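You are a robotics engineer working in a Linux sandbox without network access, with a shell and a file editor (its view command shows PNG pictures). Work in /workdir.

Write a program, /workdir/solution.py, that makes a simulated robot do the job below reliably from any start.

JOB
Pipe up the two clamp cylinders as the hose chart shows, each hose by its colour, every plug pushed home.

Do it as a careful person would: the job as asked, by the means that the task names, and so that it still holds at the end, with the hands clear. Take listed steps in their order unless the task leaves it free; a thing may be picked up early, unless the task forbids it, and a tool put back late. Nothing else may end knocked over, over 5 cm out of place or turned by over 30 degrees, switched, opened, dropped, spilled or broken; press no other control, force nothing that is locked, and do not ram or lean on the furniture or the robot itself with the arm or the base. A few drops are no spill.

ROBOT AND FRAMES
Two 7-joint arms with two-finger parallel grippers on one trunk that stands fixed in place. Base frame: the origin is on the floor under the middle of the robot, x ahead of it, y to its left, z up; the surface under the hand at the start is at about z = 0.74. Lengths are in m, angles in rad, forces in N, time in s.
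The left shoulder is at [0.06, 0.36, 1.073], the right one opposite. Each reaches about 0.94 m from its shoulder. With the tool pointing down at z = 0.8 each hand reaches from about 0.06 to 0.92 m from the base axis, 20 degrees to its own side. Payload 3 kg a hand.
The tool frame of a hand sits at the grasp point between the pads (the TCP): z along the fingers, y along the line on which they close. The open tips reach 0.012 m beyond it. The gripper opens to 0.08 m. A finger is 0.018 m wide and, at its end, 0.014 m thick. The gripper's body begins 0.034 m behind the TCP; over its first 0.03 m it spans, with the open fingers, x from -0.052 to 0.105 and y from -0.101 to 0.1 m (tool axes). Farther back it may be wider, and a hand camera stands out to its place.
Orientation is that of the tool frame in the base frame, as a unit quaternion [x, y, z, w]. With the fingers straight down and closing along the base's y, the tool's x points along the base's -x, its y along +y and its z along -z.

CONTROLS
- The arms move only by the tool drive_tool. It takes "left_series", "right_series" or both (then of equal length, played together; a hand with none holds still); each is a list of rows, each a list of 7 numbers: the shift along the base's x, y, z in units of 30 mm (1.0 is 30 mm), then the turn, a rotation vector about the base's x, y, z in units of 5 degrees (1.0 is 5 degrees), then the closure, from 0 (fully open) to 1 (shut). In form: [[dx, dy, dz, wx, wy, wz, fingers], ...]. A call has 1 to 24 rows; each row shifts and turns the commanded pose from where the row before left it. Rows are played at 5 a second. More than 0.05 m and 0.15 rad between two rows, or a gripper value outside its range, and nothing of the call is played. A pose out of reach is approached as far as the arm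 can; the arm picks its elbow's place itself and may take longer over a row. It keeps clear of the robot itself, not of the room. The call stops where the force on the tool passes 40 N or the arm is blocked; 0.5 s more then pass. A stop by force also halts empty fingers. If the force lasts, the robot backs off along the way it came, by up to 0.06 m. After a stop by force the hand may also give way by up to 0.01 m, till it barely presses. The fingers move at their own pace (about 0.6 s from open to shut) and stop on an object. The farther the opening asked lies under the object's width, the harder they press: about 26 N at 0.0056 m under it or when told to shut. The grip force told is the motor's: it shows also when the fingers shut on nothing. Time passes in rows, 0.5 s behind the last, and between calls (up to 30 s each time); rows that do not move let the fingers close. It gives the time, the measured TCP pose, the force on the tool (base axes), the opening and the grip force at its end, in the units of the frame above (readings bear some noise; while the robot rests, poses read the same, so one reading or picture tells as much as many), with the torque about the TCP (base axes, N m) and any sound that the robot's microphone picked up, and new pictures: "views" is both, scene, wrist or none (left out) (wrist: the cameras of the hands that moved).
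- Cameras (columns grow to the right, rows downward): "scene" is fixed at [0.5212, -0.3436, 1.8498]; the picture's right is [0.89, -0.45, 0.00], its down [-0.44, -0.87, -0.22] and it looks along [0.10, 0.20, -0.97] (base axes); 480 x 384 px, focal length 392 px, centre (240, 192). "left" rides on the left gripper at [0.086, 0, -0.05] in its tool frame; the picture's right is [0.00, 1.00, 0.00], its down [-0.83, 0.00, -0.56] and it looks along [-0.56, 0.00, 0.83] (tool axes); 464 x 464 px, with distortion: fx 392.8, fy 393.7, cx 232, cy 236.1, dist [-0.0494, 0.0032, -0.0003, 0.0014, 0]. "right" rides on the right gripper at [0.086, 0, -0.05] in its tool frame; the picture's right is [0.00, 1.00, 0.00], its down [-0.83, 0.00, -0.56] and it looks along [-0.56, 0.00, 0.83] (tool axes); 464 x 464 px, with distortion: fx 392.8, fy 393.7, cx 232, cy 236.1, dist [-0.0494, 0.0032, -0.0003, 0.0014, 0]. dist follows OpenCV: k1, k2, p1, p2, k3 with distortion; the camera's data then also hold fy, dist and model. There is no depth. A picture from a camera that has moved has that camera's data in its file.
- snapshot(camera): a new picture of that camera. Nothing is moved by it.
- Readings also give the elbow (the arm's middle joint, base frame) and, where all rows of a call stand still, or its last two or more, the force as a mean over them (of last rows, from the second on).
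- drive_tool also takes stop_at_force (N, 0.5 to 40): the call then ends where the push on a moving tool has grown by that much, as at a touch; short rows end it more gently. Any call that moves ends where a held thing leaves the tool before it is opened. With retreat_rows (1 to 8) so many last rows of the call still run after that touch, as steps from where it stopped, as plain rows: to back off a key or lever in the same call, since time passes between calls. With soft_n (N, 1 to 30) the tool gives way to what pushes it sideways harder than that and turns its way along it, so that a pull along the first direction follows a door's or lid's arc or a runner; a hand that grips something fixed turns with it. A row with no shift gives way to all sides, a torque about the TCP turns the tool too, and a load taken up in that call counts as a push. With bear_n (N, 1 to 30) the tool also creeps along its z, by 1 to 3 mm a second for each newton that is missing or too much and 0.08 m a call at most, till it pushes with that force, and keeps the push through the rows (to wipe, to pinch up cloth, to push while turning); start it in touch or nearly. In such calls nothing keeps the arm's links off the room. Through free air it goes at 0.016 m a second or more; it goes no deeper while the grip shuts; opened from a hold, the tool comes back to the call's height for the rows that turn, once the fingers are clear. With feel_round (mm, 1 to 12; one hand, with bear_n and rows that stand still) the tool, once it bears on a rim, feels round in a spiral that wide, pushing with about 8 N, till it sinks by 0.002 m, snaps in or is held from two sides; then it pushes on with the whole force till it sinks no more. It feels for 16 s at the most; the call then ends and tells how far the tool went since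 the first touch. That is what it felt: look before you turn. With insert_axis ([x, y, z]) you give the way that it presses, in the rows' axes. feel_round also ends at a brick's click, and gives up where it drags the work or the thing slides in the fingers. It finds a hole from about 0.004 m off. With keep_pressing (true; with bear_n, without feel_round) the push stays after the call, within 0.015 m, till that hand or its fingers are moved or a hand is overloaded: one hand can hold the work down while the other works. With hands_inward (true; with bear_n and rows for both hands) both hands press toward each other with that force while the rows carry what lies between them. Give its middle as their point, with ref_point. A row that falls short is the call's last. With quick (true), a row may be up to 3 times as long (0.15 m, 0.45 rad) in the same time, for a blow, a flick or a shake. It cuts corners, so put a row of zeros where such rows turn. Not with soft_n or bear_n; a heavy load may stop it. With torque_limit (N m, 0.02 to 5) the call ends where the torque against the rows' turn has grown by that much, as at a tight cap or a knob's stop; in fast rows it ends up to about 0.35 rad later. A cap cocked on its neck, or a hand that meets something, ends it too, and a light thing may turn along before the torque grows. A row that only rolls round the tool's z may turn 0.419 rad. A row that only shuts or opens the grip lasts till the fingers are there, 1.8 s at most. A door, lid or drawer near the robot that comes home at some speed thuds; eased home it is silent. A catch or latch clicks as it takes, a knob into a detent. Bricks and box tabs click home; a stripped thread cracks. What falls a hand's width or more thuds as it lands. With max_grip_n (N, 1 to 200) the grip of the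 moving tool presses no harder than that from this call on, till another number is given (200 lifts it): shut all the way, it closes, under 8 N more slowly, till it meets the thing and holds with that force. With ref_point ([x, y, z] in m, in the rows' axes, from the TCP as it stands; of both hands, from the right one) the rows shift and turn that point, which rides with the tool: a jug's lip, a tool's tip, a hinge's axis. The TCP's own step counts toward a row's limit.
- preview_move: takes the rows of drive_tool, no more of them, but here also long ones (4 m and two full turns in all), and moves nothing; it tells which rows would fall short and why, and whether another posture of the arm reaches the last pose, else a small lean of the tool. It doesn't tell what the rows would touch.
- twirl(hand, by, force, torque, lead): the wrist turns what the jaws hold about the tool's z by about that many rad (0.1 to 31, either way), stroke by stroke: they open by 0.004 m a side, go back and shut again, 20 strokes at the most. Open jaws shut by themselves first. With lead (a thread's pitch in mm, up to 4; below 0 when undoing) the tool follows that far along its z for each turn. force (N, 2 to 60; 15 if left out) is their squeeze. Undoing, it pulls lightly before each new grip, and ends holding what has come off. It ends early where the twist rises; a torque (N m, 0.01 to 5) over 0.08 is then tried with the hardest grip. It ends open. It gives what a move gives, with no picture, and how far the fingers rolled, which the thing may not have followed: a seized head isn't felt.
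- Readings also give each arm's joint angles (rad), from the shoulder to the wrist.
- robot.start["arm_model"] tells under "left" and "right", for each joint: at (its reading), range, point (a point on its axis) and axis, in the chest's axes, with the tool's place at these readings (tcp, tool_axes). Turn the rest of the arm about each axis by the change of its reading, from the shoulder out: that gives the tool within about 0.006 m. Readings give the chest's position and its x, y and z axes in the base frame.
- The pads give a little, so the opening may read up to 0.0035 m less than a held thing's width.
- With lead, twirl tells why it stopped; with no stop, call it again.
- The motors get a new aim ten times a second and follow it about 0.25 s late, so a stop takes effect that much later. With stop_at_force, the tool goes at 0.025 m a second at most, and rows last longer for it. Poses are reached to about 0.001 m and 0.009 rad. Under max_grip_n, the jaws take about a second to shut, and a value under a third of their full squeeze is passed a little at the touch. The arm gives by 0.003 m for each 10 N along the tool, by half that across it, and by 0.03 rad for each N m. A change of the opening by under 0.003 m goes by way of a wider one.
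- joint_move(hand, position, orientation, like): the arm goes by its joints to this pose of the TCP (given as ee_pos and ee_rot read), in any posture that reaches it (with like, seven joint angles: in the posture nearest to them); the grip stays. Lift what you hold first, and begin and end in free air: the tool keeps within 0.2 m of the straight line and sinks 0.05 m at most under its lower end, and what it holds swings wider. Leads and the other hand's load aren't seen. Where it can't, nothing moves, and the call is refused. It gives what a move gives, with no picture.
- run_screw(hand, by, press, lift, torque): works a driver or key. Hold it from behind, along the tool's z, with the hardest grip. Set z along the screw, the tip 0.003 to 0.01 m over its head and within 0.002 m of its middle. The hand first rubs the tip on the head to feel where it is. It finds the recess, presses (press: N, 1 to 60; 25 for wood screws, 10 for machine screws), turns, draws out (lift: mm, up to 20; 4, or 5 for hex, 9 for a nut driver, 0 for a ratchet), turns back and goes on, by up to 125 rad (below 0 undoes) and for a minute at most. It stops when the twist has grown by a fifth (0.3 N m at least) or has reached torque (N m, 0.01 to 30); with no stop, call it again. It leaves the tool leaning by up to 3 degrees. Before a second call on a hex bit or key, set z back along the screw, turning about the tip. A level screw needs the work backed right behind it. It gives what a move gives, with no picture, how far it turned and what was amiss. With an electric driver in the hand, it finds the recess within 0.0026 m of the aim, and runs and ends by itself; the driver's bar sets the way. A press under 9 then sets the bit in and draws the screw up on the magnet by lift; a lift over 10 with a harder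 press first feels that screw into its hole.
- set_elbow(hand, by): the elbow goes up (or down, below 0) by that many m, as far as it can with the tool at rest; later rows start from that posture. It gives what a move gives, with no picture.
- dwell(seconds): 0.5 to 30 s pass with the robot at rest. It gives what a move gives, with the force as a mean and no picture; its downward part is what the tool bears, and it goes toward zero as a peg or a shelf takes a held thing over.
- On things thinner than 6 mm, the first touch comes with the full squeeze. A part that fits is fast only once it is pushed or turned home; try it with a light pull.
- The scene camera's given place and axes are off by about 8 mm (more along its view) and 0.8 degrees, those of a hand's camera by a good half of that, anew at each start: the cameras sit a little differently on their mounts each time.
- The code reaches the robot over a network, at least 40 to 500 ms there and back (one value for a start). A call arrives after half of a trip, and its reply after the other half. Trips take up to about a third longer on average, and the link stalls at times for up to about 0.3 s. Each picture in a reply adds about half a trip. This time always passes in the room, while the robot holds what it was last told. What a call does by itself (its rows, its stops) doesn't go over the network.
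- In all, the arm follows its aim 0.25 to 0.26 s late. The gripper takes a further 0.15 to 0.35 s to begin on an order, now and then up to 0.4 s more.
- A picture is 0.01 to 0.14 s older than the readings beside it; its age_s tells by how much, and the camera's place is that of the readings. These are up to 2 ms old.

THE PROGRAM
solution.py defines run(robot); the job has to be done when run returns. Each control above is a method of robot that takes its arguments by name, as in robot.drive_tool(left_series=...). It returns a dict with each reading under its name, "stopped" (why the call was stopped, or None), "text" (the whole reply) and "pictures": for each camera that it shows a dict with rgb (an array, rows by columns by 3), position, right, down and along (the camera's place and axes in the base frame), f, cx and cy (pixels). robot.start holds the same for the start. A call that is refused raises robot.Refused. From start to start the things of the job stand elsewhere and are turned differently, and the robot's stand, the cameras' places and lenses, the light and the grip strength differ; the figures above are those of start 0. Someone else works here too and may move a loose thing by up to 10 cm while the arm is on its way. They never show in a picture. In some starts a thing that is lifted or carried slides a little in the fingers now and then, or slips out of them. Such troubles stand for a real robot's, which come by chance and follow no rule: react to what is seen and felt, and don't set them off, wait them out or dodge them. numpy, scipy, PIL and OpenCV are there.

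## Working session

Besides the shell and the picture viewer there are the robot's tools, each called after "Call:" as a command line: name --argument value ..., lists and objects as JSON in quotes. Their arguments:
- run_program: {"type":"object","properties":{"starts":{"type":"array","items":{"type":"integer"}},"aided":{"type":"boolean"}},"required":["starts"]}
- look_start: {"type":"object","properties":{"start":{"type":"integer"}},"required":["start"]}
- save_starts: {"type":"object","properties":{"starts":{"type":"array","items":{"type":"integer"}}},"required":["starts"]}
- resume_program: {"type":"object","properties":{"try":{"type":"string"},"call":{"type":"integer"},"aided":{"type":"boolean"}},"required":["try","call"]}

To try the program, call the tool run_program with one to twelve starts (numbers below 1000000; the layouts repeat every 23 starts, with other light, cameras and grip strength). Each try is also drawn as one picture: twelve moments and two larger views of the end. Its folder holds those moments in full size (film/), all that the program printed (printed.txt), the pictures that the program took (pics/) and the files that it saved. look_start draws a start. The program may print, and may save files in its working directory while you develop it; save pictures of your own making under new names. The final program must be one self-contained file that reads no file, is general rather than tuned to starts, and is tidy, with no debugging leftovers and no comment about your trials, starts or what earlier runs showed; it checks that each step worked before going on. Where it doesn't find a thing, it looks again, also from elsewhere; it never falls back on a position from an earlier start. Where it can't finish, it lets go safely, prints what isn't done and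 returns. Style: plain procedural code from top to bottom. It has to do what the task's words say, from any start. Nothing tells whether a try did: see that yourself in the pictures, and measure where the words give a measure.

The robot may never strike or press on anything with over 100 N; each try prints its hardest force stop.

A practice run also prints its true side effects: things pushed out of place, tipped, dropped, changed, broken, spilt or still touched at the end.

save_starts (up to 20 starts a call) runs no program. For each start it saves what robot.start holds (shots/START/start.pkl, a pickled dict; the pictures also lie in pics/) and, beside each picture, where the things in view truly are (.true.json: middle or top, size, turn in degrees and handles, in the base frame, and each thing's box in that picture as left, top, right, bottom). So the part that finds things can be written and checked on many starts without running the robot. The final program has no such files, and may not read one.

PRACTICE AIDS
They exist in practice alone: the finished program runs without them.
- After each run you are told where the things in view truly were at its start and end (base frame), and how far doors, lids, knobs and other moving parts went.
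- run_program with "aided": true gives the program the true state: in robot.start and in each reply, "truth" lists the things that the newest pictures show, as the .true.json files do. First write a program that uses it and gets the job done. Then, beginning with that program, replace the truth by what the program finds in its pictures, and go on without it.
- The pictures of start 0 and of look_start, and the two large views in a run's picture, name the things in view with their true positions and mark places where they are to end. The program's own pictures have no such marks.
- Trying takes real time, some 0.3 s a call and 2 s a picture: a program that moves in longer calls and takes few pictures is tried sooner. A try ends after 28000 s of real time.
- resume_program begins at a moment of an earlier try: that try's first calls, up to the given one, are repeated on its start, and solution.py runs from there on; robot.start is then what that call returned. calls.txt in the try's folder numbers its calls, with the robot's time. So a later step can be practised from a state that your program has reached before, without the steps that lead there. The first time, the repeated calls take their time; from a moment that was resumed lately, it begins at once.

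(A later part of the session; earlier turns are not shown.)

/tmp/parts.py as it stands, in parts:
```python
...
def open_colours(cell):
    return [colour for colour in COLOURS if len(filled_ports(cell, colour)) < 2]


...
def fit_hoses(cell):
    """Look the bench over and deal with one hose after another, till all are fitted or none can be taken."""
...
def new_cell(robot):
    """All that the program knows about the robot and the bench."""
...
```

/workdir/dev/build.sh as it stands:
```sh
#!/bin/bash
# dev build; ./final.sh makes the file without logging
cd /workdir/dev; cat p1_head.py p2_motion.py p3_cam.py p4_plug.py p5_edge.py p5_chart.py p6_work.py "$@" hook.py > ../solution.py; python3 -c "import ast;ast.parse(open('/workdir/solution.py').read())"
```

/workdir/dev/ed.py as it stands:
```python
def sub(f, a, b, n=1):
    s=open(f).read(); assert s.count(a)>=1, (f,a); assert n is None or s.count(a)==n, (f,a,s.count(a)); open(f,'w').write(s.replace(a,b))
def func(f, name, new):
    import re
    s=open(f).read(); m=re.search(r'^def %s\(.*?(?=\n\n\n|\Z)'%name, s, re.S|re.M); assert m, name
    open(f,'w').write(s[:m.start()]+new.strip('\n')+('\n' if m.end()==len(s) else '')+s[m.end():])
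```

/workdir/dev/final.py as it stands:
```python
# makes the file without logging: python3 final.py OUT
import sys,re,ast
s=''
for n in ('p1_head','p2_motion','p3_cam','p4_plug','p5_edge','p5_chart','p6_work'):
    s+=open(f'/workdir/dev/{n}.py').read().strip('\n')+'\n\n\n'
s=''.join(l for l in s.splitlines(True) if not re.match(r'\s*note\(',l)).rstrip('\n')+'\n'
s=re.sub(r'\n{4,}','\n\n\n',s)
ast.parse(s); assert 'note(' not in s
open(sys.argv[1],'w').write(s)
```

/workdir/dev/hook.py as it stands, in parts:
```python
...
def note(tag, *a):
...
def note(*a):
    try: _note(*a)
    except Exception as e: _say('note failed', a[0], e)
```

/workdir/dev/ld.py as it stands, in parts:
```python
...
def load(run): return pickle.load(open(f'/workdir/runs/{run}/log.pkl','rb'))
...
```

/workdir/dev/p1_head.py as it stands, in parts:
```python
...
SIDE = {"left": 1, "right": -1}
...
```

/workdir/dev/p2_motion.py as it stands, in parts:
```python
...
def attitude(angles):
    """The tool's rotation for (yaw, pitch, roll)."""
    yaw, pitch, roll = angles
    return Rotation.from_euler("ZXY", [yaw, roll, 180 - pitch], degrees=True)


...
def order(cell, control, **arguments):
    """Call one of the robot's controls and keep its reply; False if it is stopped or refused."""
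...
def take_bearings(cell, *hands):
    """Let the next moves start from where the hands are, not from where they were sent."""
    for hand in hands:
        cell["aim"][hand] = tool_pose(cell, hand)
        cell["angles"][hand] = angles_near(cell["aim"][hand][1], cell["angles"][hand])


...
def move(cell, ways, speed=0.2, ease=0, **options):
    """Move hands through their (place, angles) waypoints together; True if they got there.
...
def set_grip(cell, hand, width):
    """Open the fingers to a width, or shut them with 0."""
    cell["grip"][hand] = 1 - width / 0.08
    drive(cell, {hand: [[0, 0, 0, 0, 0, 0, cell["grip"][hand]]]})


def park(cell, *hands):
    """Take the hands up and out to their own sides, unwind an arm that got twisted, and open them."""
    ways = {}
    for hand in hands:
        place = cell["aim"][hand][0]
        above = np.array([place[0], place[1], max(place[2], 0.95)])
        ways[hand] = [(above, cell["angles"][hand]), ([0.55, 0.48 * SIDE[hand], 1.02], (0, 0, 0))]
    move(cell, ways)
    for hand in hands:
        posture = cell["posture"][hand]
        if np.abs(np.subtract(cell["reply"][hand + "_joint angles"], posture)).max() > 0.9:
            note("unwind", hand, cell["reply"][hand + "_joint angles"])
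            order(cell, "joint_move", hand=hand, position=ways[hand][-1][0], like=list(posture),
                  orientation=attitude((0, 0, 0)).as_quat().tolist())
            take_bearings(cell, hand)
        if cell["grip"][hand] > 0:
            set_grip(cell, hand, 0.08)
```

```bash
cd /workdir/runs; python3 - <<'E'
import glob,re
# durations of drive calls in the two final-build runs with a 40 N stop
for run in ('030_start11519','031_start11519','033_start16119'):
    L=[l.split() for l in open(f'{run}/calls.txt')]
    t=[0]+[float(l[1]) for l in L]
    print(run,' '.join(('%s:%.1f'%(l[0],t[i+1]-t[i])) if l[3]=='drive_tool' else {'snapshot':'s','preview_move':'P'}.get(l[3],'J') for i,l in enumerate(L) if i>50)[:3300] if run!='033_start16119' else '')
E
```

```text
030_start11519 52:4.4 P 54:4.7 s 56:2.0 s 58:2.2 59:0.9 60:0.9 61:1.3 62:2.0 63:1.5 64:1.5 65:4.5 66:4.9 67:5.2 68:5.2 69:1.3 s s s s 74:2.1 s 76:1.8 s 78:2.9 79:1.0 80:0.9 81:1.5 82:3.3 P 84:4.1 s 86:1.8 87:0.9 88:0.9 89:4.3 90:0.9 91:0.9 92:0.9 93:1.6 94:1.1 95:4.0 96:2.5 P 98:4.3 s 100:1.9 101:1.0 102:0.9 103:4.1 104:0.9 105:1.0 106:1.3 107:1.1 108:4.1 109:1.7 110:3.2 s s 113:2.9 s s 116:2.9 s s 119:4.4 P 121:5.0 s 123:1.2 s 125:1.9 126:0.9 127:0.9 128:1.3 129:1.7 130:1.5 131:1.3 132:4.6 133:5.0 134:5.1 135:5.3 136:1.3 s s s s 141:2.0 s 143:1.8 s 145:2.8 146:0.9 147:0.9 148:1.7 149:3.3 P 151:4.2 s 153:2.0 154:0.9 155:0.9 156:4.4 157:0.9 158:0.8 159:1.0 160:1.3 161:1.1 162:4.3 163:2.4 P 165:3.5 s 167:1.9 168:0.9 169:0.9 170:3.7 171:0.9 172:0.9 173:0.9 174:1.3 175:1.3 176:4.8 177:2.4 178:3.3 s s 181:2.1 s s 184:2.2 s s 187:3.6 P 189:4.8 s 191:1.2 s 193:1.8 194:0.9 195:1.3 196:1.8 197:1.3 198:1.3 199:7.2 200:4.3 201:4.9 202:5.1 203:5.1 204:1.3 s s s s 209:2.1 s 211:1.8 s 213:3.8 214:0.9 215:1.7 216:3.3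 P 218:4.1 s 220:2.2 221:0.9 222:0.9 223:4.5 224:0.8 225:0.9 226:1.0 227:1.3 228:1.3 229:3.1 230:1.9 P 232:3.6 s 234:1.7 235:1.0 236:0.8 237:4.1 238:0.9 239:0.9 240:0.9 241:1.3 242:1.1 243:5.1 244:2.4 245:3.3 s s 248:2.2 s s 251:2.3 s s 254:4.4 P 256:5.5 s 258:1.3 s 260:1.9 261:0.9 262:0.9 263:1.4 264:1.7 265:1.2 266:1.3 267:5.8 268:4.3 269:4.9 270:5.2 271:5.8 272:1.4 s s s s 277:2.0 s 279:1.8 s 281:3.3 282:0.9 283:0.9 284:1.7 285:3.3 P 287:4.1 s 289:1.9 290:0.8 291:0.9 292:4.5 293:0.9 294:0.9 295:0.9 296:1.2 297:1.3 298:3.3 299:1.9 P 301:3.7 s 303:1.7 304:1.1 305:0.9 306:4.1 307:0.9 308:0.9 309:0.9 310:1.3 311:1.1 312:4.9 313:2.4 314:3.4 s s 317:2.9 s s 320:3.0 s s 323:4.4 P 325:4.6 s 327:1.2 s 329:2.0 330:1.0 331:0.9 332:1.5 333:1.7 334:1.2 335:1.3 336:9.6 337:4.3 338:5.0 339:5.1 340:5.9 341:2.1 s s s s 346:2.1 s 348:1.8 s 350:3.4 351:0.9 352:1.7 353:4.0 P 355:4.8 s 357:1.9 358:0.9 359:0.9 360:4.5 361:1.1 362:1.0 363:0.9 364:1.8 365:1.0 366:2.9 367:1.7 P 369:3.7 s 371:1.9 372:0.9 373:1.0 374:12.1 375:0.9 376:0.8 377:0.9 378:1.3 379:1.1 380:4.7 381:1.7 382:3.4 s s 385:3.0 s s 388:2.9 s s 391:4.4
031_start11519 52:4.3 P 54:5.5 s 56:1.4 s 58:1.7 59:1.0 60:1.3 61:1.8 62:1.5 63:1.4 64:4.5 65:4.9 66:5.1 67:5.1 68:1.4 s s s s 73:2.1 s 75:1.7 s 77:3.3 78:0.9 79:0.9 80:1.7 81:3.3 P 83:4.1 s 85:1.9 86:0.9 87:1.0 88:3.9 89:0.9 90:0.9 91:1.0 92:1.3 93:1.1 94:3.4 95:1.7 P 97:3.5 s 99:2.0 100:0.9 101:3.7 102:1.0 103:0.9 104:0.9 105:1.3 106:1.3 107:4.2 108:1.7 109:3.3 s s 112:2.2 s s 115:3.1 s s 118:4.4 P 120:5.1 s 122:1.2 s 124:1.8 125:0.9 126:0.9 127:1.3 128:1.7 129:1.3 130:1.3 131:4.5 132:4.9 133:5.1 134:5.8 135:1.3 s s s s 140:2.0 s 142:1.9 s 144:2.5 145:0.9 146:1.0 147:1.5 148:3.3 P 150:4.1 s 152:1.8 153:0.9 154:4.0 155:0.9 156:0.9 157:0.9 158:1.3 159:1.1 160:3.5 161:1.7 P 163:3.6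 s 165:1.9 166:0.9 167:0.9 168:4.0 169:1.0 170:0.9 171:1.1 172:1.2 173:1.3 174:4.1 175:1.7 176:3.3 s s 179:3.0 s s 182:2.4 s s 185:4.4 P 187:4.7 s 189:1.3 s 191:2.0 192:1.3 193:1.9 194:1.3 195:1.4 196:7.3 197:4.3 198:4.9 199:5.1 200:5.9 201:1.3 s s s s 206:2.1 s 208:1.8 s 210:3.1 211:0.9 212:0.9 213:1.5 214:3.3 P 216:4.2 s 218:1.9 219:0.9 220:0.9 221:4.6 222:0.9 223:0.9 224:0.9 225:1.4 226:1.9 227:3.1 228:1.9 P 230:3.5 s 232:2.0 233:0.9 234:0.9 235:4.5 236:0.9 237:0.9 238:0.9 239:1.3 240:1.1 241:4.3 242:1.5 243:4.0 s s 246:2.9 s s 249:2.4 s s 252:4.3 P 254:4.7 s 256:1.2 s 258:2.0 259:0.9 260:0.9 261:1.3 262:2.0 263:1.3 264:1.5 265:5.8 266:4.2 267:4.9 268:5.2 269:5.1 270:1.3 s s s s 275:2.0 s 277:2.0 s 279:3.3 280:0.9 281:1.6 282:3.3 P 284:4.2 s 286:1.7 287:9.1 288:1.0 289:0.9 290:0.8 291:1.4 292:1.0 293:3.4 294:1.4 P 296:3.5 s 298:2.1 299:0.9 300:0.9 301:3.8 302:0.9 303:0.9 304:1.6 305:1.3 306:4.1 307:1.5 308:4.0 s s 311:3.0 s s 314:2.9 s s 317:4.4 P 319:4.6 s 321:1.3 s 323:1.9 324:0.9 325:1.3 326:2.7 327:1.2 328:1.4 329:9.6 330:4.3 331:4.9 332:5.1 333:5.1 334:1.3 s s s s 339:2.0 s 341:1.9 s 343:3.7 344:0.9 345:0.9 346:1.7 347:3.4 P 349:4.3 s 351:2.0 352:1.0 353:0.9 354:3.9 355:0.9 356:0.9 357:0.9 358:1.6 359:1.1 360:2.7 361:1.9 P 363:3.5 s 365:2.4 366:0.8 367:0.9 368:3.8 369:0.9 370:0.9 371:0.9 372:1.3 373:1.1 374:4.5 375:1.7 376:4.0 s s 379:3.0 s s 382:2.4 s s 385:4.4
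033_start16119 
```

```bash
cd /workdir; grep "stopped" runs/0{17,20,21,26,28,31,32}*/dev.txt | grep -v "changed by as much as was asked" | grep -v "it sank and bears" | sed -E 's/the (left|right) tool went since the first touch/went/' | cut -c6-230 | head -20; echo; grep -h "NUDGE" -A4 runs/0{26,28,31,32}*/dev.txt | grep -E "touch|stopped" | sed -E 's/; the commanded.*//; s/the force on the tool changed by as much as was asked/F/' | cut -c1-90 | awk '{printf "%s ;", $0} NR%3==0{print ""}' | head -30
```

```text
#78 t=130.8 touch [-0.0016, 0.0004, 0.0012] ;#189 t=346.9 touch [0.0002, -0.0006, -0.0002] ;#410 t=780.7 touch [0.0002, -0.0014, 0.0004] ;
   #56 t=85.8 drive_tool: stopped in row 5 (right hand): F ;#56 t=85.8 touch [-0.0013, -0.001, 0.0003] ;#258 t=506.6 touch [0.0027, -0.0008, 0.0014] ;
#129 t=265.4 touch [-0.0002, 0.0001, -0.0002] ;   #282 t=604.1 drive_tool: stopped in row 6 (left hand): F ;#282 t=604.1 touch [-0.0027, 0.0006, 0.0] ;
#322 t=691.8 touch [-0.0007, 0.001, 0.001] ;#362 t=779.6 touch [0.0007, 0.0006, -0.0002] ;   #363 t=781.4 drive_tool: stopped in row 4 (left hand): F ;
#380 t=819.2 touch [0.0007, -0.0002, -0.0001] ;#398 t=860.7 touch [0.0011, -0.0011, 0.0001] ;   #482 t=1059.5 drive_tool: stopped in row 6 (left hand): F ;
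#482 t=1059.5 touch [-0.0005, -0.0026, 0.0065] ;   #501 t=1102.3 drive_tool: stopped in row 5 (left hand): F ;#501 t=1102.3 touch [-0.0015, 0.0006, -0.0001] ;
   #78 t=129.1 drive_tool: stopped in row 5 (right hand): F ;#78 t=129.1 touch [-0.0008, -0.0005, -0.0008] ;#245 t=425.0 touch [-0.0025, -0.0003, 0.0003] ;
#352 t=623.4 touch [-0.0004, -0.0001, -0.0007] ;   #414 t=720.2 drive_tool: stopped in row 5 (left hand): F ;#414 t=720.2 touch [0.0003, -0.0016, 0.0008] ;
#447 t=780.3 touch [0.0001, -0.0007, -0.0002] ;#466 t=814.5 touch [0.0006, -0.0003, -0.0008] ;#484 t=848.4 touch [0.0008, -0.0015, -0.0009] ;
#124 t=206.8 touch [-0.0023, -0.0039, -0.0002] ;#56 t=100.6 touch [-0.0008, 0.0014, -0.0003] ;   #323 t=630.9 drive_tool: stopped in row 5 (right hand): F ;
#323 t=630.9 touch [0.0006, -0.0018, -0.0001] ;#62 t=96.7 touch [0.0012, -0.0004, 0.0007] ;#78 t=151.6 touch [-0.0013, 0.0, 0.0003] ;
   #206 t=307.3 drive_tool: stopped in row 5 (right hand): F ;#206 t=307.3 touch [0.0017, -0.0009, 0.0] ;   #62 t=124.8 drive_tool: stopped in row 5 (left hand): F ;
#62 t=124.8 touch [0.0006, -0.0006, 0.0002] ;   #78 t=119.9 drive_tool: stopped in row 3 (right hand): F ;#78 t=119.9 touch [-0.0013, -0.001, 0.0029] ;
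   #125 t=198.4 drive_tool: stopped in row 5 (right hand): F ;#125 t=198.4 touch [-0.001, -0.0011, -0.0005] ;#329 t=565.8 touch [-0.0008, -0.0012, 0.0003] ;
   #329 t=567.5 drive_tool: stopped in row 4 (left hand): F ;#329 t=567.5 touch [0.0002, 0.0025, -0.0005] ;   #62 t=103.9 drive_tool: stopped in row 5 (left hand): F ;
#62 t=103.9 touch [-0.0005, -0.0008, -0.0005] ;   #216 t=379.9 drive_tool: stopped in row 5 (right hand): F ;#216 t=379.9 touch [-0.0001, -0.0002, -0.0003] ;
```

```bash
cd /workdir/dev; grep -n "def park" -A20 p2_motion.py; python3 - <<'E'
from ed import *
func('p2_motion.py','park','''
def park(cell, *hands):
    """Take the hands up and out to their own sides, unwind an arm that got twisted, and open them."""
    rest = {hand: [0.55, 0.48 * SIDE[hand], 1.02] for hand in hands}
    for _ in range(3):
        above = {hand: np.maximum(cell["aim"][hand][0], [-np.inf, -np.inf, 0.95]) for hand in hands}
        move(cell, {hand: [(above[hand], cell["angles"][hand]), (rest[hand], (0, 0, 0))] for hand in hands})
        if not cell["reply"]["stopped"]:
            break
    for hand in hands:
        posture = cell["posture"][hand]
        if np.abs(np.subtract(cell["reply"][hand + "_joint angles"], posture)).max() > 0.9:
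            order(cell, "joint_move", hand=hand, position=rest[hand], like=list(posture),
                  orientation=attitude((0, 0, 0)).as_quat().tolist())
            take_bearings(cell, hand)
        if cell["grip"][hand] > 0:
            set_grip(cell, hand, 0.08)
''')
E
cat > /tmp/res.py <<E

def run(robot):
    import pickle,base64
    cell=new_cell(robot)
    cell.update(pickle.loads(base64.b64decode($(python3 -c "
import pickle,base64
c=pickle.load(open('/workdir/v/c16109.pkl','rb')); c['home']={'4','HEEL B','P','AIR'}
c['posture']={'left':[0.117, -0.199, 0.115, 2.243, 0.026, 1.098, 0.218],'right':[0.094, -0.066, 0.049, 2.271, 0.003, 0.937, 0.141]}
print(base64.b64encode(pickle.dumps(c)))"))))
    fit_hoses(cell)
    print('open', open_colours(cell))
E
./build.sh /tmp/res.py; tail -5 /tmp/res.py | cut -c1-100
```

```text
143:def park(cell, *hands):
144-    """Take the hands up and out to their own sides, unwind an arm that got twisted, and open them."""
145-    ways = {}
146-    for hand in hands:
147-        place = cell["aim"][hand][0]
148-        above = np.array([place[0], place[1], max(place[2], 0.95)])
149-        ways[hand] = [(above, cell["angles"][hand]), ([0.55, 0.48 * SIDE[hand], 1.02], (0, 0, 0))]
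150-    move(cell, ways)
151-    for hand in hands:
152-        posture = cell["posture"][hand]
153-        if np.abs(np.subtract(cell["reply"][hand + "_joint angles"], posture)).max() > 0.9:
154-            note("unwind", hand, cell["reply"][hand + "_joint angles"])
155-            order(cell, "joint_move", hand=hand, position=ways[hand][-1][0], like=list(posture),
156-                  orientation=attitude((0, 0, 0)).as_quat().tolist())
157-            take_bearings(cell, hand)
158-        if cell["grip"][hand] > 0:
159-            set_grip(cell, hand, 0.08)
    import pickle,base64
    cell=new_cell(robot)
    cell.update(pickle.loads(base64.b64decode(b'gASVdgMAAAAAAAB9lCiMBXRhYmxllIwWbnVtcHkuX2NvcmUubXVs
    fit_hoses(cell)
    print('open', open_colours(cell))
```

Call:
resume_program --try "033_start16109" --call 198

```text
start 16109: the program ran to its end; ended at 889 s after 285 calls; force stops 2, the hardest at 48 N; side effects: none; picture: runs/035_start16109/film.png
truly, at the start (base frame, m): blue hose middle [0.706, 0.226, 0.745]; blue plug middle [0.787, 0.384, 0.747], turned -22.0 degrees; blue plug middle [0.562, 0.132, 0.748], turned 102.0 degrees; yellow hose middle [0.719, -0.263, 0.743]; yellow plug middle [0.716, -0.078, 0.747], turned 0.0 degrees; yellow plug middle [0.713, -0.448, 0.747], turned 180.0 degrees; green hose middle [0.649, 0.276, 0.743]; green plug middle [0.703, 0.453, 0.747], turned -19.0 degrees; green plug middle [0.585, 0.102, 0.747], turned 162.0 degrees; white hose middle [0.656, -0.193, 0.743]; white plug middle [0.605, -0.015, 0.747], turned 15.0 degrees; white plug middle [0.703, -0.372, 0.747], turned -165.0 degrees; red hose middle [0.7, 0.136, 0.746]; red plug middle [0.827, 0.245, 0.757], turned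 -76.0 degrees; red plug middle [0.664, -0.034, 0.747], turned -176.0 degrees
truly, at the end (base frame, m): blue hose middle [0.658, 0.076, 0.761]; blue plug middle [0.751, 0.118, 0.785], turned -90.0 degrees; blue plug middle [0.752, 0.04, 0.785], turned -90.0 degrees; yellow hose middle [0.661, 0.084, 0.765]; yellow plug middle [0.752, 0.162, 0.786], turned -90.0 degrees; yellow plug middle [0.751, 0.005, 0.784], turned -90.0 degrees; green hose middle [0.659, -0.095, 0.763]; green plug middle [0.752, -0.03, 0.784], turned -90.0 degrees; green plug middle [0.751, -0.158, 0.786], turned -90.0 degrees; white hose middle [0.661, -0.135, 0.761]; white plug middle [0.752, -0.065, 0.785], turned -90.0 degrees; white plug middle [0.752, -0.202, 0.785], turned -90.0 degrees; red hose middle [0.669, -0.202, 0.767]; red plug middle [0.752, -0.1, 0.786], turned -90.0 degrees; red plug middle [0.752, -0.305, 0.785], turned -90.0 degrees
open []
real s 535 pics 70
```

```bash
cd /workdir/runs/035_start16109; grep -E "choice|NUDGE|stopped|SWING|NOT|EMPTY|SLID" dev.txt | grep -v "it sank" | sed -E 's/; the commanded.*//' | cut -c1-230; sed -n 120,132p calls.txt | tr '\n' ';'; ls
```

```text
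#10 t=394.0 EMPTY AGAIN P
#10 t=394.0 EMPTY AGAIN AIR
#11 t=394.0 choice  {'hand': 'right', 'plug': ([0.6438, -0.0268, 0.7476], [0.0003, -1.0, 0.0]), 'push': [0.0, 0.0, -0.0], 'cost': -6.1893, 'inner': True, 'urgency': 14, 'colour': 'red', 'caught': True}
#82 t=529.2 choice  {'hand': 'right', 'plug': ([0.5738, 0.1362, 0.7476], [-0.8193, 0.5734, 0.0]), 'push': [-0.0, -0.0, 0.0], 'cost': -14.1998, 'inner': True, 'urgency': 14, 'colour': 'blue', 'caught': False}
#151 t=647.8 choice  {'hand': 'left', 'plug': ([0.6997, 0.4472, 0.7476], [0.3418, 0.9398, 0.0]), 'push': [-0.0, 0.0, 0.0], 'cost': 0.384, 'inner': False, 'urgency': 0.0, 'colour': 'green', 'caught': False}
   #160 t=664.6 drive_tool: stops so far: 2, the hardest at 48 N | stopped in row 5 (left hand): the force on the tool changed by as much as was asked
#216 t=761.1 choice  {'hand': 'right', 'plug': ([0.714, -0.4438, 0.7476], [0.0003, -1.0, 0.0]), 'push': [0.0, 0.0, -0.0], 'cost': 0.576, 'inner': False, 'urgency': 0.0, 'colour': 'yellow', 'caught': True}
120 197.7 s snapshot;121 201.9 s drive_tool;122 205.7 s preview_move;123 209.8 s drive_tool;124 211.6 s drive_tool;125 213.1 s drive_tool;126 215.2 s drive_tool;127 216.2 s drive_tool;128 214.8 s drive_tool;129 216.2 s drive_tool;130 219.0 s drive_tool;131 219.1 s snapshot;132 219.3 s snapshot;calls.txt
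dev.txt
film
film.png
log.pkl
pics
printed.txt
solution.py
```

```bash
cd /workdir/runs/035_start16109; grep -n "stops so far" dev.txt | cut -c1-200 | head -5; sed -n '/#151/,/#17[0-9]/p' dev.txt | cut -c1-300 | head -20; sed -n 352,364p calls.txt | tr '\n' ';'
```

```text
1:   #1 t=383.4 drive_tool: stops so far: 2, the hardest at 48 N
2:   #4 t=386.6 drive_tool: stops so far: 2, the hardest at 48 N
3:   #7 t=389.2 drive_tool: stops so far: 2, the hardest at 48 N
4:   #10 t=394.0 drive_tool: stops so far: 2, the hardest at 48 N
8:   #12 t=401.8 drive_tool: stops so far: 2, the hardest at 48 N
#151 t=647.8 choice  {'hand': 'left', 'plug': ([0.6997, 0.4472, 0.7476], [0.3418, 0.9398, 0.0]), 'push': [-0.0, 0.0, 0.0], 'cost': 0.384, 'inner': False, 'urgency': 0.0, 'colour': 'green', 'caught': False}
   #152 t=656.7 drive_tool: stops so far: 2, the hardest at 48 N
#153 t=656.7 found 1 True
   #154 t=657.9 drive_tool: stops so far: 2, the hardest at 48 N
#155 t=657.9 lying left green q=0.55 c=[700.4 446.4 747.6] a=[20. 70.  0.]
#155 t=657.9 turned 0.0
   #156 t=659.7 drive_tool: stops so far: 2, the hardest at 48 N
   #157 t=660.6 drive_tool: stops so far: 2, the hardest at 48 N
   #158 t=661.4 drive_tool: stops so far: 2, the hardest at 48 N
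   #159 t=662.7 drive_tool: stops so far: 2, the hardest at 48 N
   #160 t=664.6 drive_tool: stops so far: 2, the hardest at 48 N | stopped in row 5 (left hand): the force on the tool changed by as much as was asked; the commanded pose now lies on the row's line, as far along as the tool got
#160 t=664.6 touch [-0.0012, 0.0002, 0.0001]
   #161 t=665.8 drive_tool: stops so far: 2, the hardest at 48 N
   #162 t=667.1 drive_tool: stops so far: 2, the hardest at 48 N
   #163 t=671.9 drive_tool: stops so far: 2, the hardest at 48 N
   #164 t=676.7 drive_tool: stops so far: 2, the hardest at 48 N
   #165 t=681.7 drive_tool: stops so far: 2, the hardest at 48 N
   #166 t=686.9 drive_tool: stops so far: 2, the hardest at 48 N
   #167 t=688.1 drive_tool: stops so far: 2, the hardest at 48 N
#171 t=688.1 sights [0.6389, 0.0967, 0.8456] [0.6389, 0.0967, 0.8456] [0.6389, 0.0967, 0.8456] [0.6389, 0.0967, 0.8456]
352 657.9 s drive_tool;353 658.0 s snapshot;354 659.7 s drive_tool;355 660.6 s drive_tool;356 661.4 s drive_tool;357 662.7 s drive_tool;358 664.6 s drive_tool;359 665.8 s drive_tool;360 667.1 s drive_tool;361 671.9 s drive_tool;362 676.7 s drive_tool;363 681.7 s drive_tool;364 686.9 s drive_tool;
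```

```bash
cd /workdir/dev; python3 - <<'E'
from ed import *
sub('p2_motion.py','''> 0.9:
            order(cell, "joint_move"''','''> 0.9:
            note("unwind", hand, cell["reply"][hand + "_joint angles"])
            order(cell, "joint_move"''')
E
./build.sh; python3 final.py /tmp/final_check.py; python3 lint.py /tmp/final_check.py; cat rep.sh
```

```text
unused local drive first
unused local move times
unused local park above
unused local adjust within
unused local misses mounts
unused local find_rail x
unused local find_rail y
unused local find_rail z
unused local learn_white points
unused local hide_rail edge
unused local support x
unused local chart_colours cell
unused local chart_colours view
unused local chart_colours pixels
unused local survey back
unused local survey aside
unused local open_colours cell
unused local choose_plug far_end
unused local choose_plug rank
unused local clear_grasp yaw
unused local watch_hanging colour
unused local lay_down side
unused globals ['run']
long []
#!/bin/bash
# unusual events of runs
for d in /workdir/runs/$1_start*; do echo "== $(basename $d) $(head -c 200 $d/printed.txt | tr '\n' ' ')"
sed -E 's/(\| )?stops so far: [0-9]+, the hardest at [0-9]+ N( \|)?//' $d/dev.txt | grep -vE " (found|turned|bent|port|lying|touch|believed|held|sights|hanging|pushed|pull|choice|chart) |force on the tool changed|heard: snap|: *$" | cut -c1-${2:-170} | head -${3:-14}; done
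```

Call:
run_program --starts '[18400,18402,18406,18408,18409,18410,18411,18412,18413,18415,18417,18418]'

```text
start 18400: the program ran to its end; ended at 703 s after 415 calls; force stops 0; side effects: none; picture: runs/036_start18400/film.png
truly, at the start (base frame, m): blue hose middle [0.74, 0.148, 0.749]; blue plug middle [0.888, 0.245, 0.747], turned -76.0 degrees; blue plug middle [0.653, -0.008, 0.747], turned 165.0 degrees; yellow hose middle [0.693, -0.386, 0.743]; yellow plug middle [0.726, -0.204, 0.747], turned -11.0 degrees; green hose middle [0.607, 0.201, 0.743]; green plug middle [0.614, 0.386, 0.747], turned -4.0 degrees; green plug middle [0.59, 0.017, 0.747], turned 176.0 degrees; white hose middle [0.649, -0.181, 0.743]; white plug middle [0.626, 0.003, 0.747], turned 7.0 degrees; white plug middle [0.669, -0.365, 0.747], turned -173.0 degrees; red hose middle [0.684, 0.19, 0.743]; red plug middle [0.655, 0.373, 0.747], turned 4.0 degrees; red plug middle [0.706, 0.007, 0.747], turned -173.0 degrees
truly, at the end (base frame, m): blue hose middle [0.656, 0.034, 0.763]; blue plug middle [0.752, 0.068, 0.785], turned -91.0 degrees; blue plug middle [0.752, -0.01, 0.785], turned -90.0 degrees; yellow hose middle [0.66, 0.032, 0.769]; yellow plug middle [0.752, 0.112, 0.785], turned -90.0 degrees; yellow plug middle [0.752, -0.045, 0.785], turned -90.0 degrees; green hose middle [0.66, -0.144, 0.762]; green plug middle [0.752, -0.08, 0.785], turned -90.0 degrees; green plug middle [0.752, -0.208, 0.785], turned -90.0 degrees; white hose middle [0.661, -0.186, 0.76]; white plug middle [0.752, -0.115, 0.785], turned -90.0 degrees; white plug middle [0.752, -0.252, 0.785], turned -90.0 degrees; red hose middle [0.667, -0.252,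 0.77]; red plug middle [0.751, -0.15, 0.785], turned -90.0 degrees; red plug middle [0.752, -0.355, 0.785], turned -90.0 degrees
All five hoses are fitted as the chart shows.
real s 803 pics 113

start 18402: the program ran to its end; ended at 712 s after 395 calls; force stops 0; side effects: none; picture: runs/036_start18402/film.png
truly, at the start (base frame, m): blue hose middle [0.709, 0.173, 0.744]; blue plug middle [0.753, 0.351, 0.747], turned -8.0 degrees; blue plug middle [0.642, 0.002, 0.747], turned 166.0 degrees; yellow hose middle [0.643, -0.271, 0.744]; yellow plug middle [0.647, -0.085, 0.747], turned -2.0 degrees; yellow plug middle [0.633, -0.455, 0.747], turned 178.0 degrees; green hose middle [0.634, 0.225, 0.743]; green plug middle [0.658, 0.408, 0.747], turned -9.0 degrees; green plug middle [0.599, 0.043, 0.747], turned 171.0 degrees; white hose middle [0.658, -0.194, 0.743]; white plug middle [0.594, -0.02, 0.747], turned 20.0 degrees; white plug middle [0.719, -0.369, 0.747], turned -160.0 degrees; red hose middle [0.698, 0.125, 0.743]; red plug middle [0.685, 0.309, 0.747], turned -1.0 degrees; red plug middle [0.699, -0.06, 0.747], turned 178.0 degrees
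truly, at the end (base frame, m): blue hose middle [0.659, 0.095, 0.762]; blue plug middle [0.752, 0.118, 0.785], turned -90.0 degrees; blue plug middle [0.752, 0.04, 0.785], turned -91.0 degrees; yellow hose middle [0.661, 0.082, 0.766]; yellow plug middle [0.752, 0.162, 0.786], turned -89.0 degrees; yellow plug middle [0.752, 0.005, 0.785], turned -90.0 degrees; green hose middle [0.66, -0.095, 0.761]; green plug middle [0.752, -0.03, 0.785], turned -89.0 degrees; green plug middle [0.752, -0.158, 0.785], turned -90.0 degrees; white hose middle [0.661, -0.134, 0.761]; white plug middle [0.752, -0.065, 0.785], turned -90.0 degrees; white plug middle [0.752, -0.202, 0.785], turned -90.0 degrees; red hose middle [0.667, -0.201, 0.77]; red plug middle [0.752, -0.1, 0.785], turned -90.0 degrees; red plug middle [0.752, -0.305, 0.785], turned -90.0 degrees
All five hoses are fitted as the chart shows.
real s 797 pics 105

start 18406: the program ran to its end; ended at 666 s after 387 calls; force stops 0; side effects: none; picture: runs/036_start18406/film.png
truly, at the start (base frame, m): blue hose middle [0.71, 0.208, 0.743]; blue plug middle [0.74, 0.39, 0.747], turned -5.0 degrees; blue plug middle [0.663, 0.031, 0.747], turned 174.0 degrees; yellow hose middle [0.613, -0.297, 0.743]; yellow plug middle [0.589, -0.113, 0.747], turned 6.0 degrees; yellow plug middle [0.63, -0.481, 0.747], turned -174.0 degrees; green hose middle [0.636, 0.235, 0.743]; green plug middle [0.644, 0.42, 0.747], turned -4.0 degrees; green plug middle [0.618, 0.05, 0.747], turned 176.0 degrees; white hose middle [0.715, -0.316, 0.743]; white plug middle [0.677, -0.134, 0.747], turned 11.0 degrees; white plug middle [0.748, -0.498, 0.747], turned -169.0 degrees; red hose middle [0.726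, 0.157, 0.744]; red plug middle [0.695, 0.338, 0.747], turned 5.0 degrees; red plug middle [0.725, -0.026, 0.747], turned 172.0 degrees
truly, at the end (base frame, m): blue hose middle [0.657, 0.083, 0.762]; blue plug middle [0.752, 0.118, 0.785], turned -90.0 degrees; blue plug middle [0.752, 0.04, 0.785], turned -90.0 degrees; yellow hose middle [0.66, 0.083, 0.766]; yellow plug middle [0.752, 0.162, 0.785], turned -90.0 degrees; yellow plug middle [0.752, 0.005, 0.785], turned -90.0 degrees; green hose middle [0.66, -0.093, 0.761]; green plug middle [0.752, -0.03, 0.785], turned -90.0 degrees; green plug middle [0.752, -0.158, 0.785], turned -90.0 degrees; white hose middle [0.66, -0.135, 0.762]; white plug middle [0.752, -0.065, 0.785], turned -90.0 degrees; white plug middle [0.752, -0.202, 0.784], turned -91.0 degrees; red hose middle [0.67, -0.202, 0.761]; red plug middle [0.752, -0.1, 0.785], turned -90.0 degrees; red plug middle [0.752, -0.305, 0.786], turned -91.0 degrees
All five hoses are fitted as the chart shows.
real s 793 pics 105

start 18408: the program ran to its end; ended at 668 s after 381 calls; force stops 0; side effects: none; picture: runs/036_start18408/film.png
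truly, at the start (base frame, m): blue hose middle [0.732, 0.274, 0.744]; blue plug middle [0.772, 0.454, 0.747], turned -12.0 degrees; blue plug middle [0.678, 0.098, 0.747], turned 170.0 degrees; yellow hose middle [0.707, -0.275, 0.745]; yellow plug middle [0.738, -0.094, 0.747], turned -21.0 degrees; yellow plug middle [0.702, -0.46, 0.747], turned -178.0 degrees; green hose middle [0.612, 0.173, 0.743]; green plug middle [0.583, 0.356, 0.747], turned 7.0 degrees; green plug middle [0.63, -0.011, 0.747], turned -173.0 degrees; white hose middle [0.723, -0.311, 0.743]; white plug middle [0.682, -0.132, 0.747], turned 0.0 degrees; white plug middle [0.795, -0.481, 0.747], turned -154.0 degrees; red hose middle [0.719, 0.216, 0.743]; red plug middle [0.733, 0.4, 0.747], turned -10.0 degrees; red plug middle [0.705, 0.032, 0.747], turned 176.0 degrees
truly, at the end (base frame, m): blue hose middle [0.658, 0.091, 0.762]; blue plug middle [0.752, 0.118, 0.785], turned -90.0 degrees; blue plug middle [0.752, 0.04, 0.785], turned -90.0 degrees; yellow hose middle [0.66, 0.08, 0.766]; yellow plug middle [0.752, 0.162, 0.785], turned -89.0 degrees; yellow plug middle [0.752, 0.005, 0.784], turned -89.0 degrees; green hose middle [0.66, -0.094, 0.76]; green plug middle [0.752, -0.03, 0.784], turned -90.0 degrees; green plug middle [0.752, -0.158, 0.785], turned -90.0 degrees; white hose middle [0.661, -0.136, 0.762]; white plug middle [0.752, -0.065, 0.785], turned -90.0 degrees; white plug middle [0.752, -0.202, 0.785], turned -90.0 degrees; red hose middle [0.668, -0.201, 0.767]; red plug middle [0.752, -0.1, 0.785], turned -90.0 degrees; red plug middle [0.752, -0.305, 0.785], turned -90.0 degrees
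All five hoses are fitted as the chart shows.
real s 773 pics 105

start 18409: the program ran to its end; ended at 747 s after 425 calls; force stops 0; side effects: none; picture: runs/036_start18409/film.png
truly, at the start (base frame, m): blue hose middle [0.706, 0.226, 0.745]; blue plug middle [0.787, 0.384, 0.747], turned -22.0 degrees; blue plug middle [0.562, 0.132, 0.748], turned 102.0 degrees; yellow hose middle [0.719, -0.263, 0.743]; yellow plug middle [0.716, -0.078, 0.747], turned 0.0 degrees; yellow plug middle [0.713, -0.448, 0.747], turned 180.0 degrees; green hose middle [0.649, 0.276, 0.743]; green plug middle [0.703, 0.453, 0.747], turned -19.0 degrees; green plug middle [0.585, 0.102, 0.747], turned 162.0 degrees; white hose middle [0.656, -0.193, 0.743]; white plug middle [0.605, -0.015, 0.747], turned 15.0 degrees; white plug middle [0.703, -0.372, 0.747], turned -165.0 degrees; red hose middle [0.7, 0.136, 0.746]; red plug middle [0.827, 0.245, 0.757], turned -76.0 degrees; red plug middle [0.664, -0.034, 0.747], turned -176.0 degrees
truly, at the end (base frame, m): blue hose middle [0.658, 0.073, 0.76]; blue plug middle [0.752, 0.118, 0.785], turned -90.0 degrees; blue plug middle [0.752, 0.04, 0.784], turned -90.0 degrees; yellow hose middle [0.661, 0.084, 0.765]; yellow plug middle [0.752, 0.162, 0.785], turned -90.0 degrees; yellow plug middle [0.752, 0.005, 0.784], turned -90.0 degrees; green hose middle [0.66, -0.095, 0.763]; green plug middle [0.752, -0.03, 0.784], turned -90.0 degrees; green plug middle [0.752, -0.158, 0.786], turned -90.0 degrees; white hose middle [0.661, -0.134, 0.762]; white plug middle [0.752, -0.065, 0.785], turned -90.0 degrees; white plug middle [0.752, -0.202, 0.785], turned -90.0 degrees; red hose middle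 [0.668, -0.203, 0.769]; red plug middle [0.752, -0.1, 0.786], turned -90.0 degrees; red plug middle [0.752, -0.305, 0.785], turned -90.0 degrees
All five hoses are fitted as the chart shows.
real s 908 pics 112

start 18410: the program ran to its end; ended at 697 s after 397 calls; force stops 0; side effects: none; picture: runs/036_start18410/film.png
truly, at the start (base frame, m): blue hose middle [0.657, 0.32, 0.744]; blue plug middle [0.649, 0.505, 0.747], turned -4.0 degrees; blue plug middle [0.653, 0.135, 0.747], turned -180.0 degrees; yellow hose middle [0.709, -0.246, 0.743]; yellow plug middle [0.723, -0.061, 0.747], turned -6.0 degrees; yellow plug middle [0.686, -0.43, 0.747], turned 174.0 degrees; green hose middle [0.652, 0.383, 0.743]; green plug middle [0.692, 0.564, 0.747], turned -12.0 degrees; green plug middle [0.608, 0.203, 0.747], turned 169.0 degrees; white hose middle [0.673, -0.096, 0.744]; white plug middle [0.608, 0.077, 0.747], turned 20.0 degrees; white plug middle [0.736, -0.27, 0.747], turned -157.0 degrees; red hose middle [0.75, 0.297, 0.743]; red plug middle [0.765, 0.482, 0.747], turned -6.0 degrees; red plug middle [0.727, 0.113, 0.747], turned 174.0 degrees
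truly, at the end (base frame, m): blue hose middle [0.656, 0.173, 0.762]; blue plug middle [0.752, 0.218, 0.784], turned -91.0 degrees; blue plug middle [0.752, 0.14, 0.786], turned -91.0 degrees; yellow hose middle [0.66, 0.182, 0.767]; yellow plug middle [0.752, 0.262, 0.785], turned -90.0 degrees; yellow plug middle [0.752, 0.105, 0.785], turned -90.0 degrees; green hose middle [0.659, 0.006, 0.761]; green plug middle [0.751, 0.07, 0.785], turned -90.0 degrees; green plug middle [0.752, -0.058, 0.786], turned -90.0 degrees; white hose middle [0.66, -0.034, 0.762]; white plug middle [0.752, 0.035, 0.784], turned -90.0 degrees; white plug middle [0.752, -0.102, 0.785], turned -90.0 degrees; red hose middle [0.667, -0.101, 0.77]; red plug middle [0.752, 0.0, 0.785], turned -89.0 degrees; red plug middle [0.752, -0.205, 0.786], turned -90.0 degrees
All five hoses are fitted as the chart shows.
real s 777 pics 107

start 18411: the program ran to its end; ended at 720 s after 387 calls; force stops 0; side effects: none; picture: runs/036_start18411/film.png
truly, at the start (base frame, m): blue hose middle [0.743, 0.266, 0.743]; blue plug middle [0.781, 0.443, 0.747], turned -6.0 degrees; blue plug middle [0.644, 0.116, 0.747], turned 136.0 degrees; yellow hose middle [0.586, -0.27, 0.743]; yellow plug middle [0.575, -0.085, 0.747], turned 2.0 degrees; yellow plug middle [0.589, -0.455, 0.747], turned -178.0 degrees; green hose middle [0.614, 0.257, 0.743]; green plug middle [0.62, 0.442, 0.747], turned -9.0 degrees; green plug middle [0.609, 0.071, 0.747], turned 178.0 degrees; white hose middle [0.632, -0.215, 0.743]; white plug middle [0.616, -0.03, 0.747], turned 4.0 degrees; white plug middle [0.643, -0.4, 0.747], turned -176.0 degrees; red hose middle [0.665, 0.186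, 0.743]; red plug middle [0.635, 0.369, 0.747], turned 7.0 degrees; red plug middle [0.692, 0.003, 0.747], turned -168.0 degrees
truly, at the end (base frame, m): blue hose middle [0.658, 0.088, 0.762]; blue plug middle [0.752, 0.118, 0.785], turned -90.0 degrees; blue plug middle [0.752, 0.04, 0.785], turned -91.0 degrees; yellow hose middle [0.66, 0.084, 0.766]; yellow plug middle [0.752, 0.162, 0.785], turned -90.0 degrees; yellow plug middle [0.752, 0.005, 0.785], turned -91.0 degrees; green hose middle [0.66, -0.095, 0.761]; green plug middle [0.752, -0.03, 0.785], turned -90.0 degrees; green plug middle [0.752, -0.158, 0.785], turned -90.0 degrees; white hose middle [0.66, -0.134, 0.762]; white plug middle [0.752, -0.065, 0.785], turned -90.0 degrees; white plug middle [0.752, -0.202, 0.785], turned -91.0 degrees; red hose middle [0.668, -0.201, 0.768]; red plug middle [0.752, -0.1, 0.784], turned -90.0 degrees; red plug middle [0.752, -0.305, 0.785], turned -90.0 degrees
All five hoses are fitted as the chart shows.
real s 802 pics 105

start 18412: the program ran to its end; ended at 693 s after 393 calls; force stops 0; side effects: none; picture: runs/036_start18412/film.png
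truly, at the start (base frame, m): blue hose middle [0.585, 0.064, 0.743]; blue plug middle [0.574, 0.249, 0.747], turned 2.0 degrees; blue plug middle [0.584, -0.122, 0.747], turned -178.0 degrees; yellow hose middle [0.612, -0.262, 0.743]; yellow plug middle [0.645, -0.08, 0.747], turned -13.0 degrees; yellow plug middle [0.598, -0.446, 0.747], turned -179.0 degrees; green hose middle [0.64, 0.251, 0.743]; green plug middle [0.664, 0.435, 0.747], turned -9.0 degrees; green plug middle [0.605, 0.069, 0.747], turned 171.0 degrees; white hose middle [0.641, -0.204, 0.744]; white plug middle [0.597, -0.026, 0.747], turned 6.0 degrees; white plug middle [0.661, -0.386, 0.747], turned 176.0 degrees; red hose middle [0.701, 0.189, 0.743]; red plug middle [0.709, 0.374, 0.747], turned -4.0 degrees; red plug middle [0.686, 0.004, 0.747], turned 176.0 degrees
truly, at the end (base frame, m): blue hose middle [0.657, 0.088, 0.763]; blue plug middle [0.752, 0.118, 0.785], turned -90.0 degrees; blue plug middle [0.752, 0.04, 0.785], turned -91.0 degrees; yellow hose middle [0.661, 0.082, 0.766]; yellow plug middle [0.752, 0.162, 0.785], turned -90.0 degrees; yellow plug middle [0.752, 0.005, 0.785], turned -91.0 degrees; green hose middle [0.66, -0.095, 0.762]; green plug middle [0.751, -0.03, 0.785], turned -90.0 degrees; green plug middle [0.752, -0.158, 0.785], turned -89.0 degrees; white hose middle [0.662, -0.139, 0.762]; white plug middle [0.752, -0.065, 0.786], turned -90.0 degrees; white plug middle [0.752, -0.202, 0.785], turned -91.0 degrees; red hose middle [0.668, -0.202, 0.769]; red plug middle [0.752, -0.1, 0.785], turned -90.0 degrees; red plug middle [0.752, -0.305, 0.785], turned -90.0 degrees
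All five hoses are fitted as the chart shows.
real s 822 pics 105

start 18413: the program ran to its end; ended at 829 s after 409 calls; force stops 0; side effects: none; picture: runs/036_start18413/film.png
truly, at the start (base frame, m): blue hose middle [0.717, 0.166, 0.744]; blue plug middle [0.775, 0.342, 0.747], turned -19.0 degrees; blue plug middle [0.649, -0.006, 0.747], turned 166.0 degrees; yellow hose middle [0.685, -0.253, 0.743]; yellow plug middle [0.663, -0.069, 0.747], turned 5.0 degrees; yellow plug middle [0.698, -0.438, 0.747], turned -175.0 degrees; green hose middle [0.585, 0.138, 0.743]; green plug middle [0.579, 0.323, 0.747], turned 0.0 degrees; green plug middle [0.581, -0.047, 0.747], turned -180.0 degrees; white hose middle [0.634, -0.3, 0.743]; white plug middle [0.623, -0.115, 0.747], turned 3.0 degrees; white plug middle [0.641, -0.485, 0.747], turned -177.0 degrees; red hose middle [0.702, 0.189, 0.743]; red plug middle [0.684, 0.374, 0.747], turned 4.0 degrees; red plug middle [0.712, 0.004, 0.747], turned -175.0 degrees
truly, at the end (base frame, m): blue hose middle [0.656, 0.029, 0.763]; blue plug middle [0.752, 0.068, 0.785], turned -90.0 degrees; blue plug middle [0.752, -0.01, 0.786], turned -91.0 degrees; yellow hose middle [0.66, 0.032, 0.768]; yellow plug middle [0.752, 0.112, 0.785], turned -90.0 degrees; yellow plug middle [0.752, -0.045, 0.785], turned -90.0 degrees; green hose middle [0.661, -0.144, 0.76]; green plug middle [0.752, -0.08, 0.785], turned -90.0 degrees; green plug middle [0.752, -0.208, 0.785], turned -90.0 degrees; white hose middle [0.661, -0.185, 0.762]; white plug middle [0.752, -0.115, 0.785], turned -91.0 degrees; white plug middle [0.752, -0.252, 0.785], turned -90.0 degrees; red hose middle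 [0.668, -0.252, 0.767]; red plug middle [0.752, -0.15, 0.785], turned -90.0 degrees; red plug middle [0.752, -0.355, 0.785], turned -90.0 degrees
All five hoses are fitted as the chart shows.
real s 884 pics 111

start 18415: the program ran to its end; ended at 642 s after 392 calls; force stops 0; side effects: none; picture: runs/036_start18415/film.png
truly, at the start (base frame, m): blue hose middle [0.71, 0.261, 0.744]; blue plug middle [0.686, 0.443, 0.747], turned -2.0 degrees; blue plug middle [0.73, 0.077, 0.747], turned -175.0 degrees; yellow hose middle [0.627, -0.262, 0.743]; yellow plug middle [0.609, -0.078, 0.747], turned 4.0 degrees; yellow plug middle [0.636, -0.447, 0.747], turned -176.0 degrees; green hose middle [0.619, 0.172, 0.743]; green plug middle [0.6, 0.357, 0.747], turned 4.0 degrees; green plug middle [0.627, -0.013, 0.747], turned -176.0 degrees; white hose middle [0.7, -0.304, 0.743]; white plug middle [0.701, -0.119, 0.747], turned -1.0 degrees; white plug middle [0.694, -0.489, 0.747], turned 179.0 degrees; red hose middle [0.716, 0.197, 0.744]; red plug middle [0.718, 0.382, 0.747], turned 0.0 degrees; red plug middle [0.714, 0.012, 0.747], turned -176.0 degrees
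truly, at the end (base frame, m): blue hose middle [0.656, 0.082, 0.762]; blue plug middle [0.752, 0.118, 0.785], turned -90.0 degrees; blue plug middle [0.752, 0.04, 0.785], turned -91.0 degrees; yellow hose middle [0.66, 0.082, 0.767]; yellow plug middle [0.752, 0.162, 0.785], turned -90.0 degrees; yellow plug middle [0.752, 0.005, 0.785], turned -91.0 degrees; green hose middle [0.661, -0.098, 0.761]; green plug middle [0.752, -0.03, 0.785], turned -90.0 degrees; green plug middle [0.752, -0.158, 0.785], turned -90.0 degrees; white hose middle [0.661, -0.138, 0.763]; white plug middle [0.752, -0.065, 0.785], turned -90.0 degrees; white plug middle [0.752, -0.202, 0.785], turned -90.0 degrees; red hose middle [0.668, -0.202, 0.77]; red plug middle [0.752, -0.1, 0.785], turned 91.0 degrees; red plug middle [0.752, -0.305, 0.785], turned 90.0 degrees
All five hoses are fitted as the chart shows.
real s 775 pics 105

start 18417: the program ran to its end; ended at 670 s after 389 calls; force stops 0; side effects: none; picture: runs/036_start18417/film.png
truly, at the start (base frame, m): blue hose middle [0.652, 0.237, 0.743]; blue plug middle [0.653, 0.422, 0.747], turned -2.0 degrees; blue plug middle [0.64, 0.052, 0.747], turned 178.0 degrees; yellow hose middle [0.725, -0.257, 0.743]; yellow plug middle [0.714, -0.072, 0.747], turned 2.0 degrees; yellow plug middle [0.728, -0.443, 0.747], turned -178.0 degrees; green hose middle [0.61, 0.258, 0.743]; green plug middle [0.602, 0.443, 0.747], turned 1.0 degrees; green plug middle [0.607, 0.072, 0.747], turned -179.0 degrees; white hose middle [0.62, -0.199, 0.743]; white plug middle [0.588, -0.016, 0.747], turned 9.0 degrees; white plug middle [0.647, -0.382, 0.747], turned -171.0 degrees; red hose middle [0.682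, 0.071, 0.743]; red plug middle [0.715, 0.253, 0.747], turned -11.0 degrees; red plug middle [0.642, -0.11, 0.747], turned 169.0 degrees
truly, at the end (base frame, m): blue hose middle [0.657, 0.083, 0.763]; blue plug middle [0.752, 0.118, 0.785], turned -90.0 degrees; blue plug middle [0.752, 0.04, 0.785], turned -90.0 degrees; yellow hose middle [0.66, 0.082, 0.767]; yellow plug middle [0.752, 0.162, 0.785], turned -90.0 degrees; yellow plug middle [0.752, 0.005, 0.785], turned -90.0 degrees; green hose middle [0.66, -0.092, 0.762]; green plug middle [0.752, -0.03, 0.785], turned -90.0 degrees; green plug middle [0.752, -0.158, 0.785], turned -90.0 degrees; white hose middle [0.66, -0.133, 0.765]; white plug middle [0.752, -0.065, 0.785], turned -90.0 degrees; white plug middle [0.752, -0.202, 0.785], turned -91.0 degrees; red hose middle [0.671, -0.202, 0.761]; red plug middle [0.752, -0.1, 0.786], turned -91.0 degrees; red plug middle [0.752, -0.305, 0.785], turned -90.0 degrees
All five hoses are fitted as the chart shows.
real s 781 pics 105

start 18418: the program ran to its end; ended at 908 s after 418 calls; force stops 0; side effects: none; picture: runs/036_start18418/film.png
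truly, at the start (base frame, m): blue hose middle [0.693, 0.068, 0.744]; blue plug middle [0.666, 0.252, 0.747], turned 8.0 degrees; blue plug middle [0.735, -0.112, 0.747], turned -157.0 degrees; yellow hose middle [0.694, -0.227, 0.744]; yellow plug middle [0.735, -0.046, 0.747], turned -12.0 degrees; yellow plug middle [0.648, -0.406, 0.747], turned 168.0 degrees; green hose middle [0.633, 0.246, 0.743]; green plug middle [0.628, 0.431, 0.747], turned 0.0 degrees; green plug middle [0.627, 0.061, 0.747], turned 180.0 degrees; white hose middle [0.71, -0.241, 0.743]; white plug middle [0.664, -0.064, 0.747], turned 12.0 degrees; white plug middle [0.707, -0.42, 0.747], turned 162.0 degrees; red hose middle [0.73, 0.198, 0.743]; red plug middle [0.735, 0.383, 0.747], turned -3.0 degrees; red plug middle [0.717, 0.013, 0.747], turned 178.0 degrees
truly, at the end (base frame, m): blue hose middle [0.657, 0.074, 0.762]; blue plug middle [0.752, 0.118, 0.785], turned -90.0 degrees; blue plug middle [0.752, 0.04, 0.786], turned -89.0 degrees; yellow hose middle [0.66, 0.083, 0.768]; yellow plug middle [0.752, 0.162, 0.785], turned -88.0 degrees; yellow plug middle [0.752, 0.005, 0.785], turned -87.0 degrees; green hose middle [0.66, -0.095, 0.76]; green plug middle [0.752, -0.03, 0.785], turned -90.0 degrees; green plug middle [0.752, -0.158, 0.785], turned -90.0 degrees; white hose middle [0.66, -0.134, 0.762]; white plug middle [0.752, -0.065, 0.785], turned -90.0 degrees; white plug middle [0.752, -0.202, 0.785], turned -90.0 degrees; red hose middle [0.667, -0.202, 0.768]; red plug middle [0.751, -0.1, 0.784], turned -89.0 degrees; red plug middle [0.752, -0.305, 0.785], turned -90.0 degrees
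All five hoses are fitted as the chart shows.
real s 913 pics 113
```

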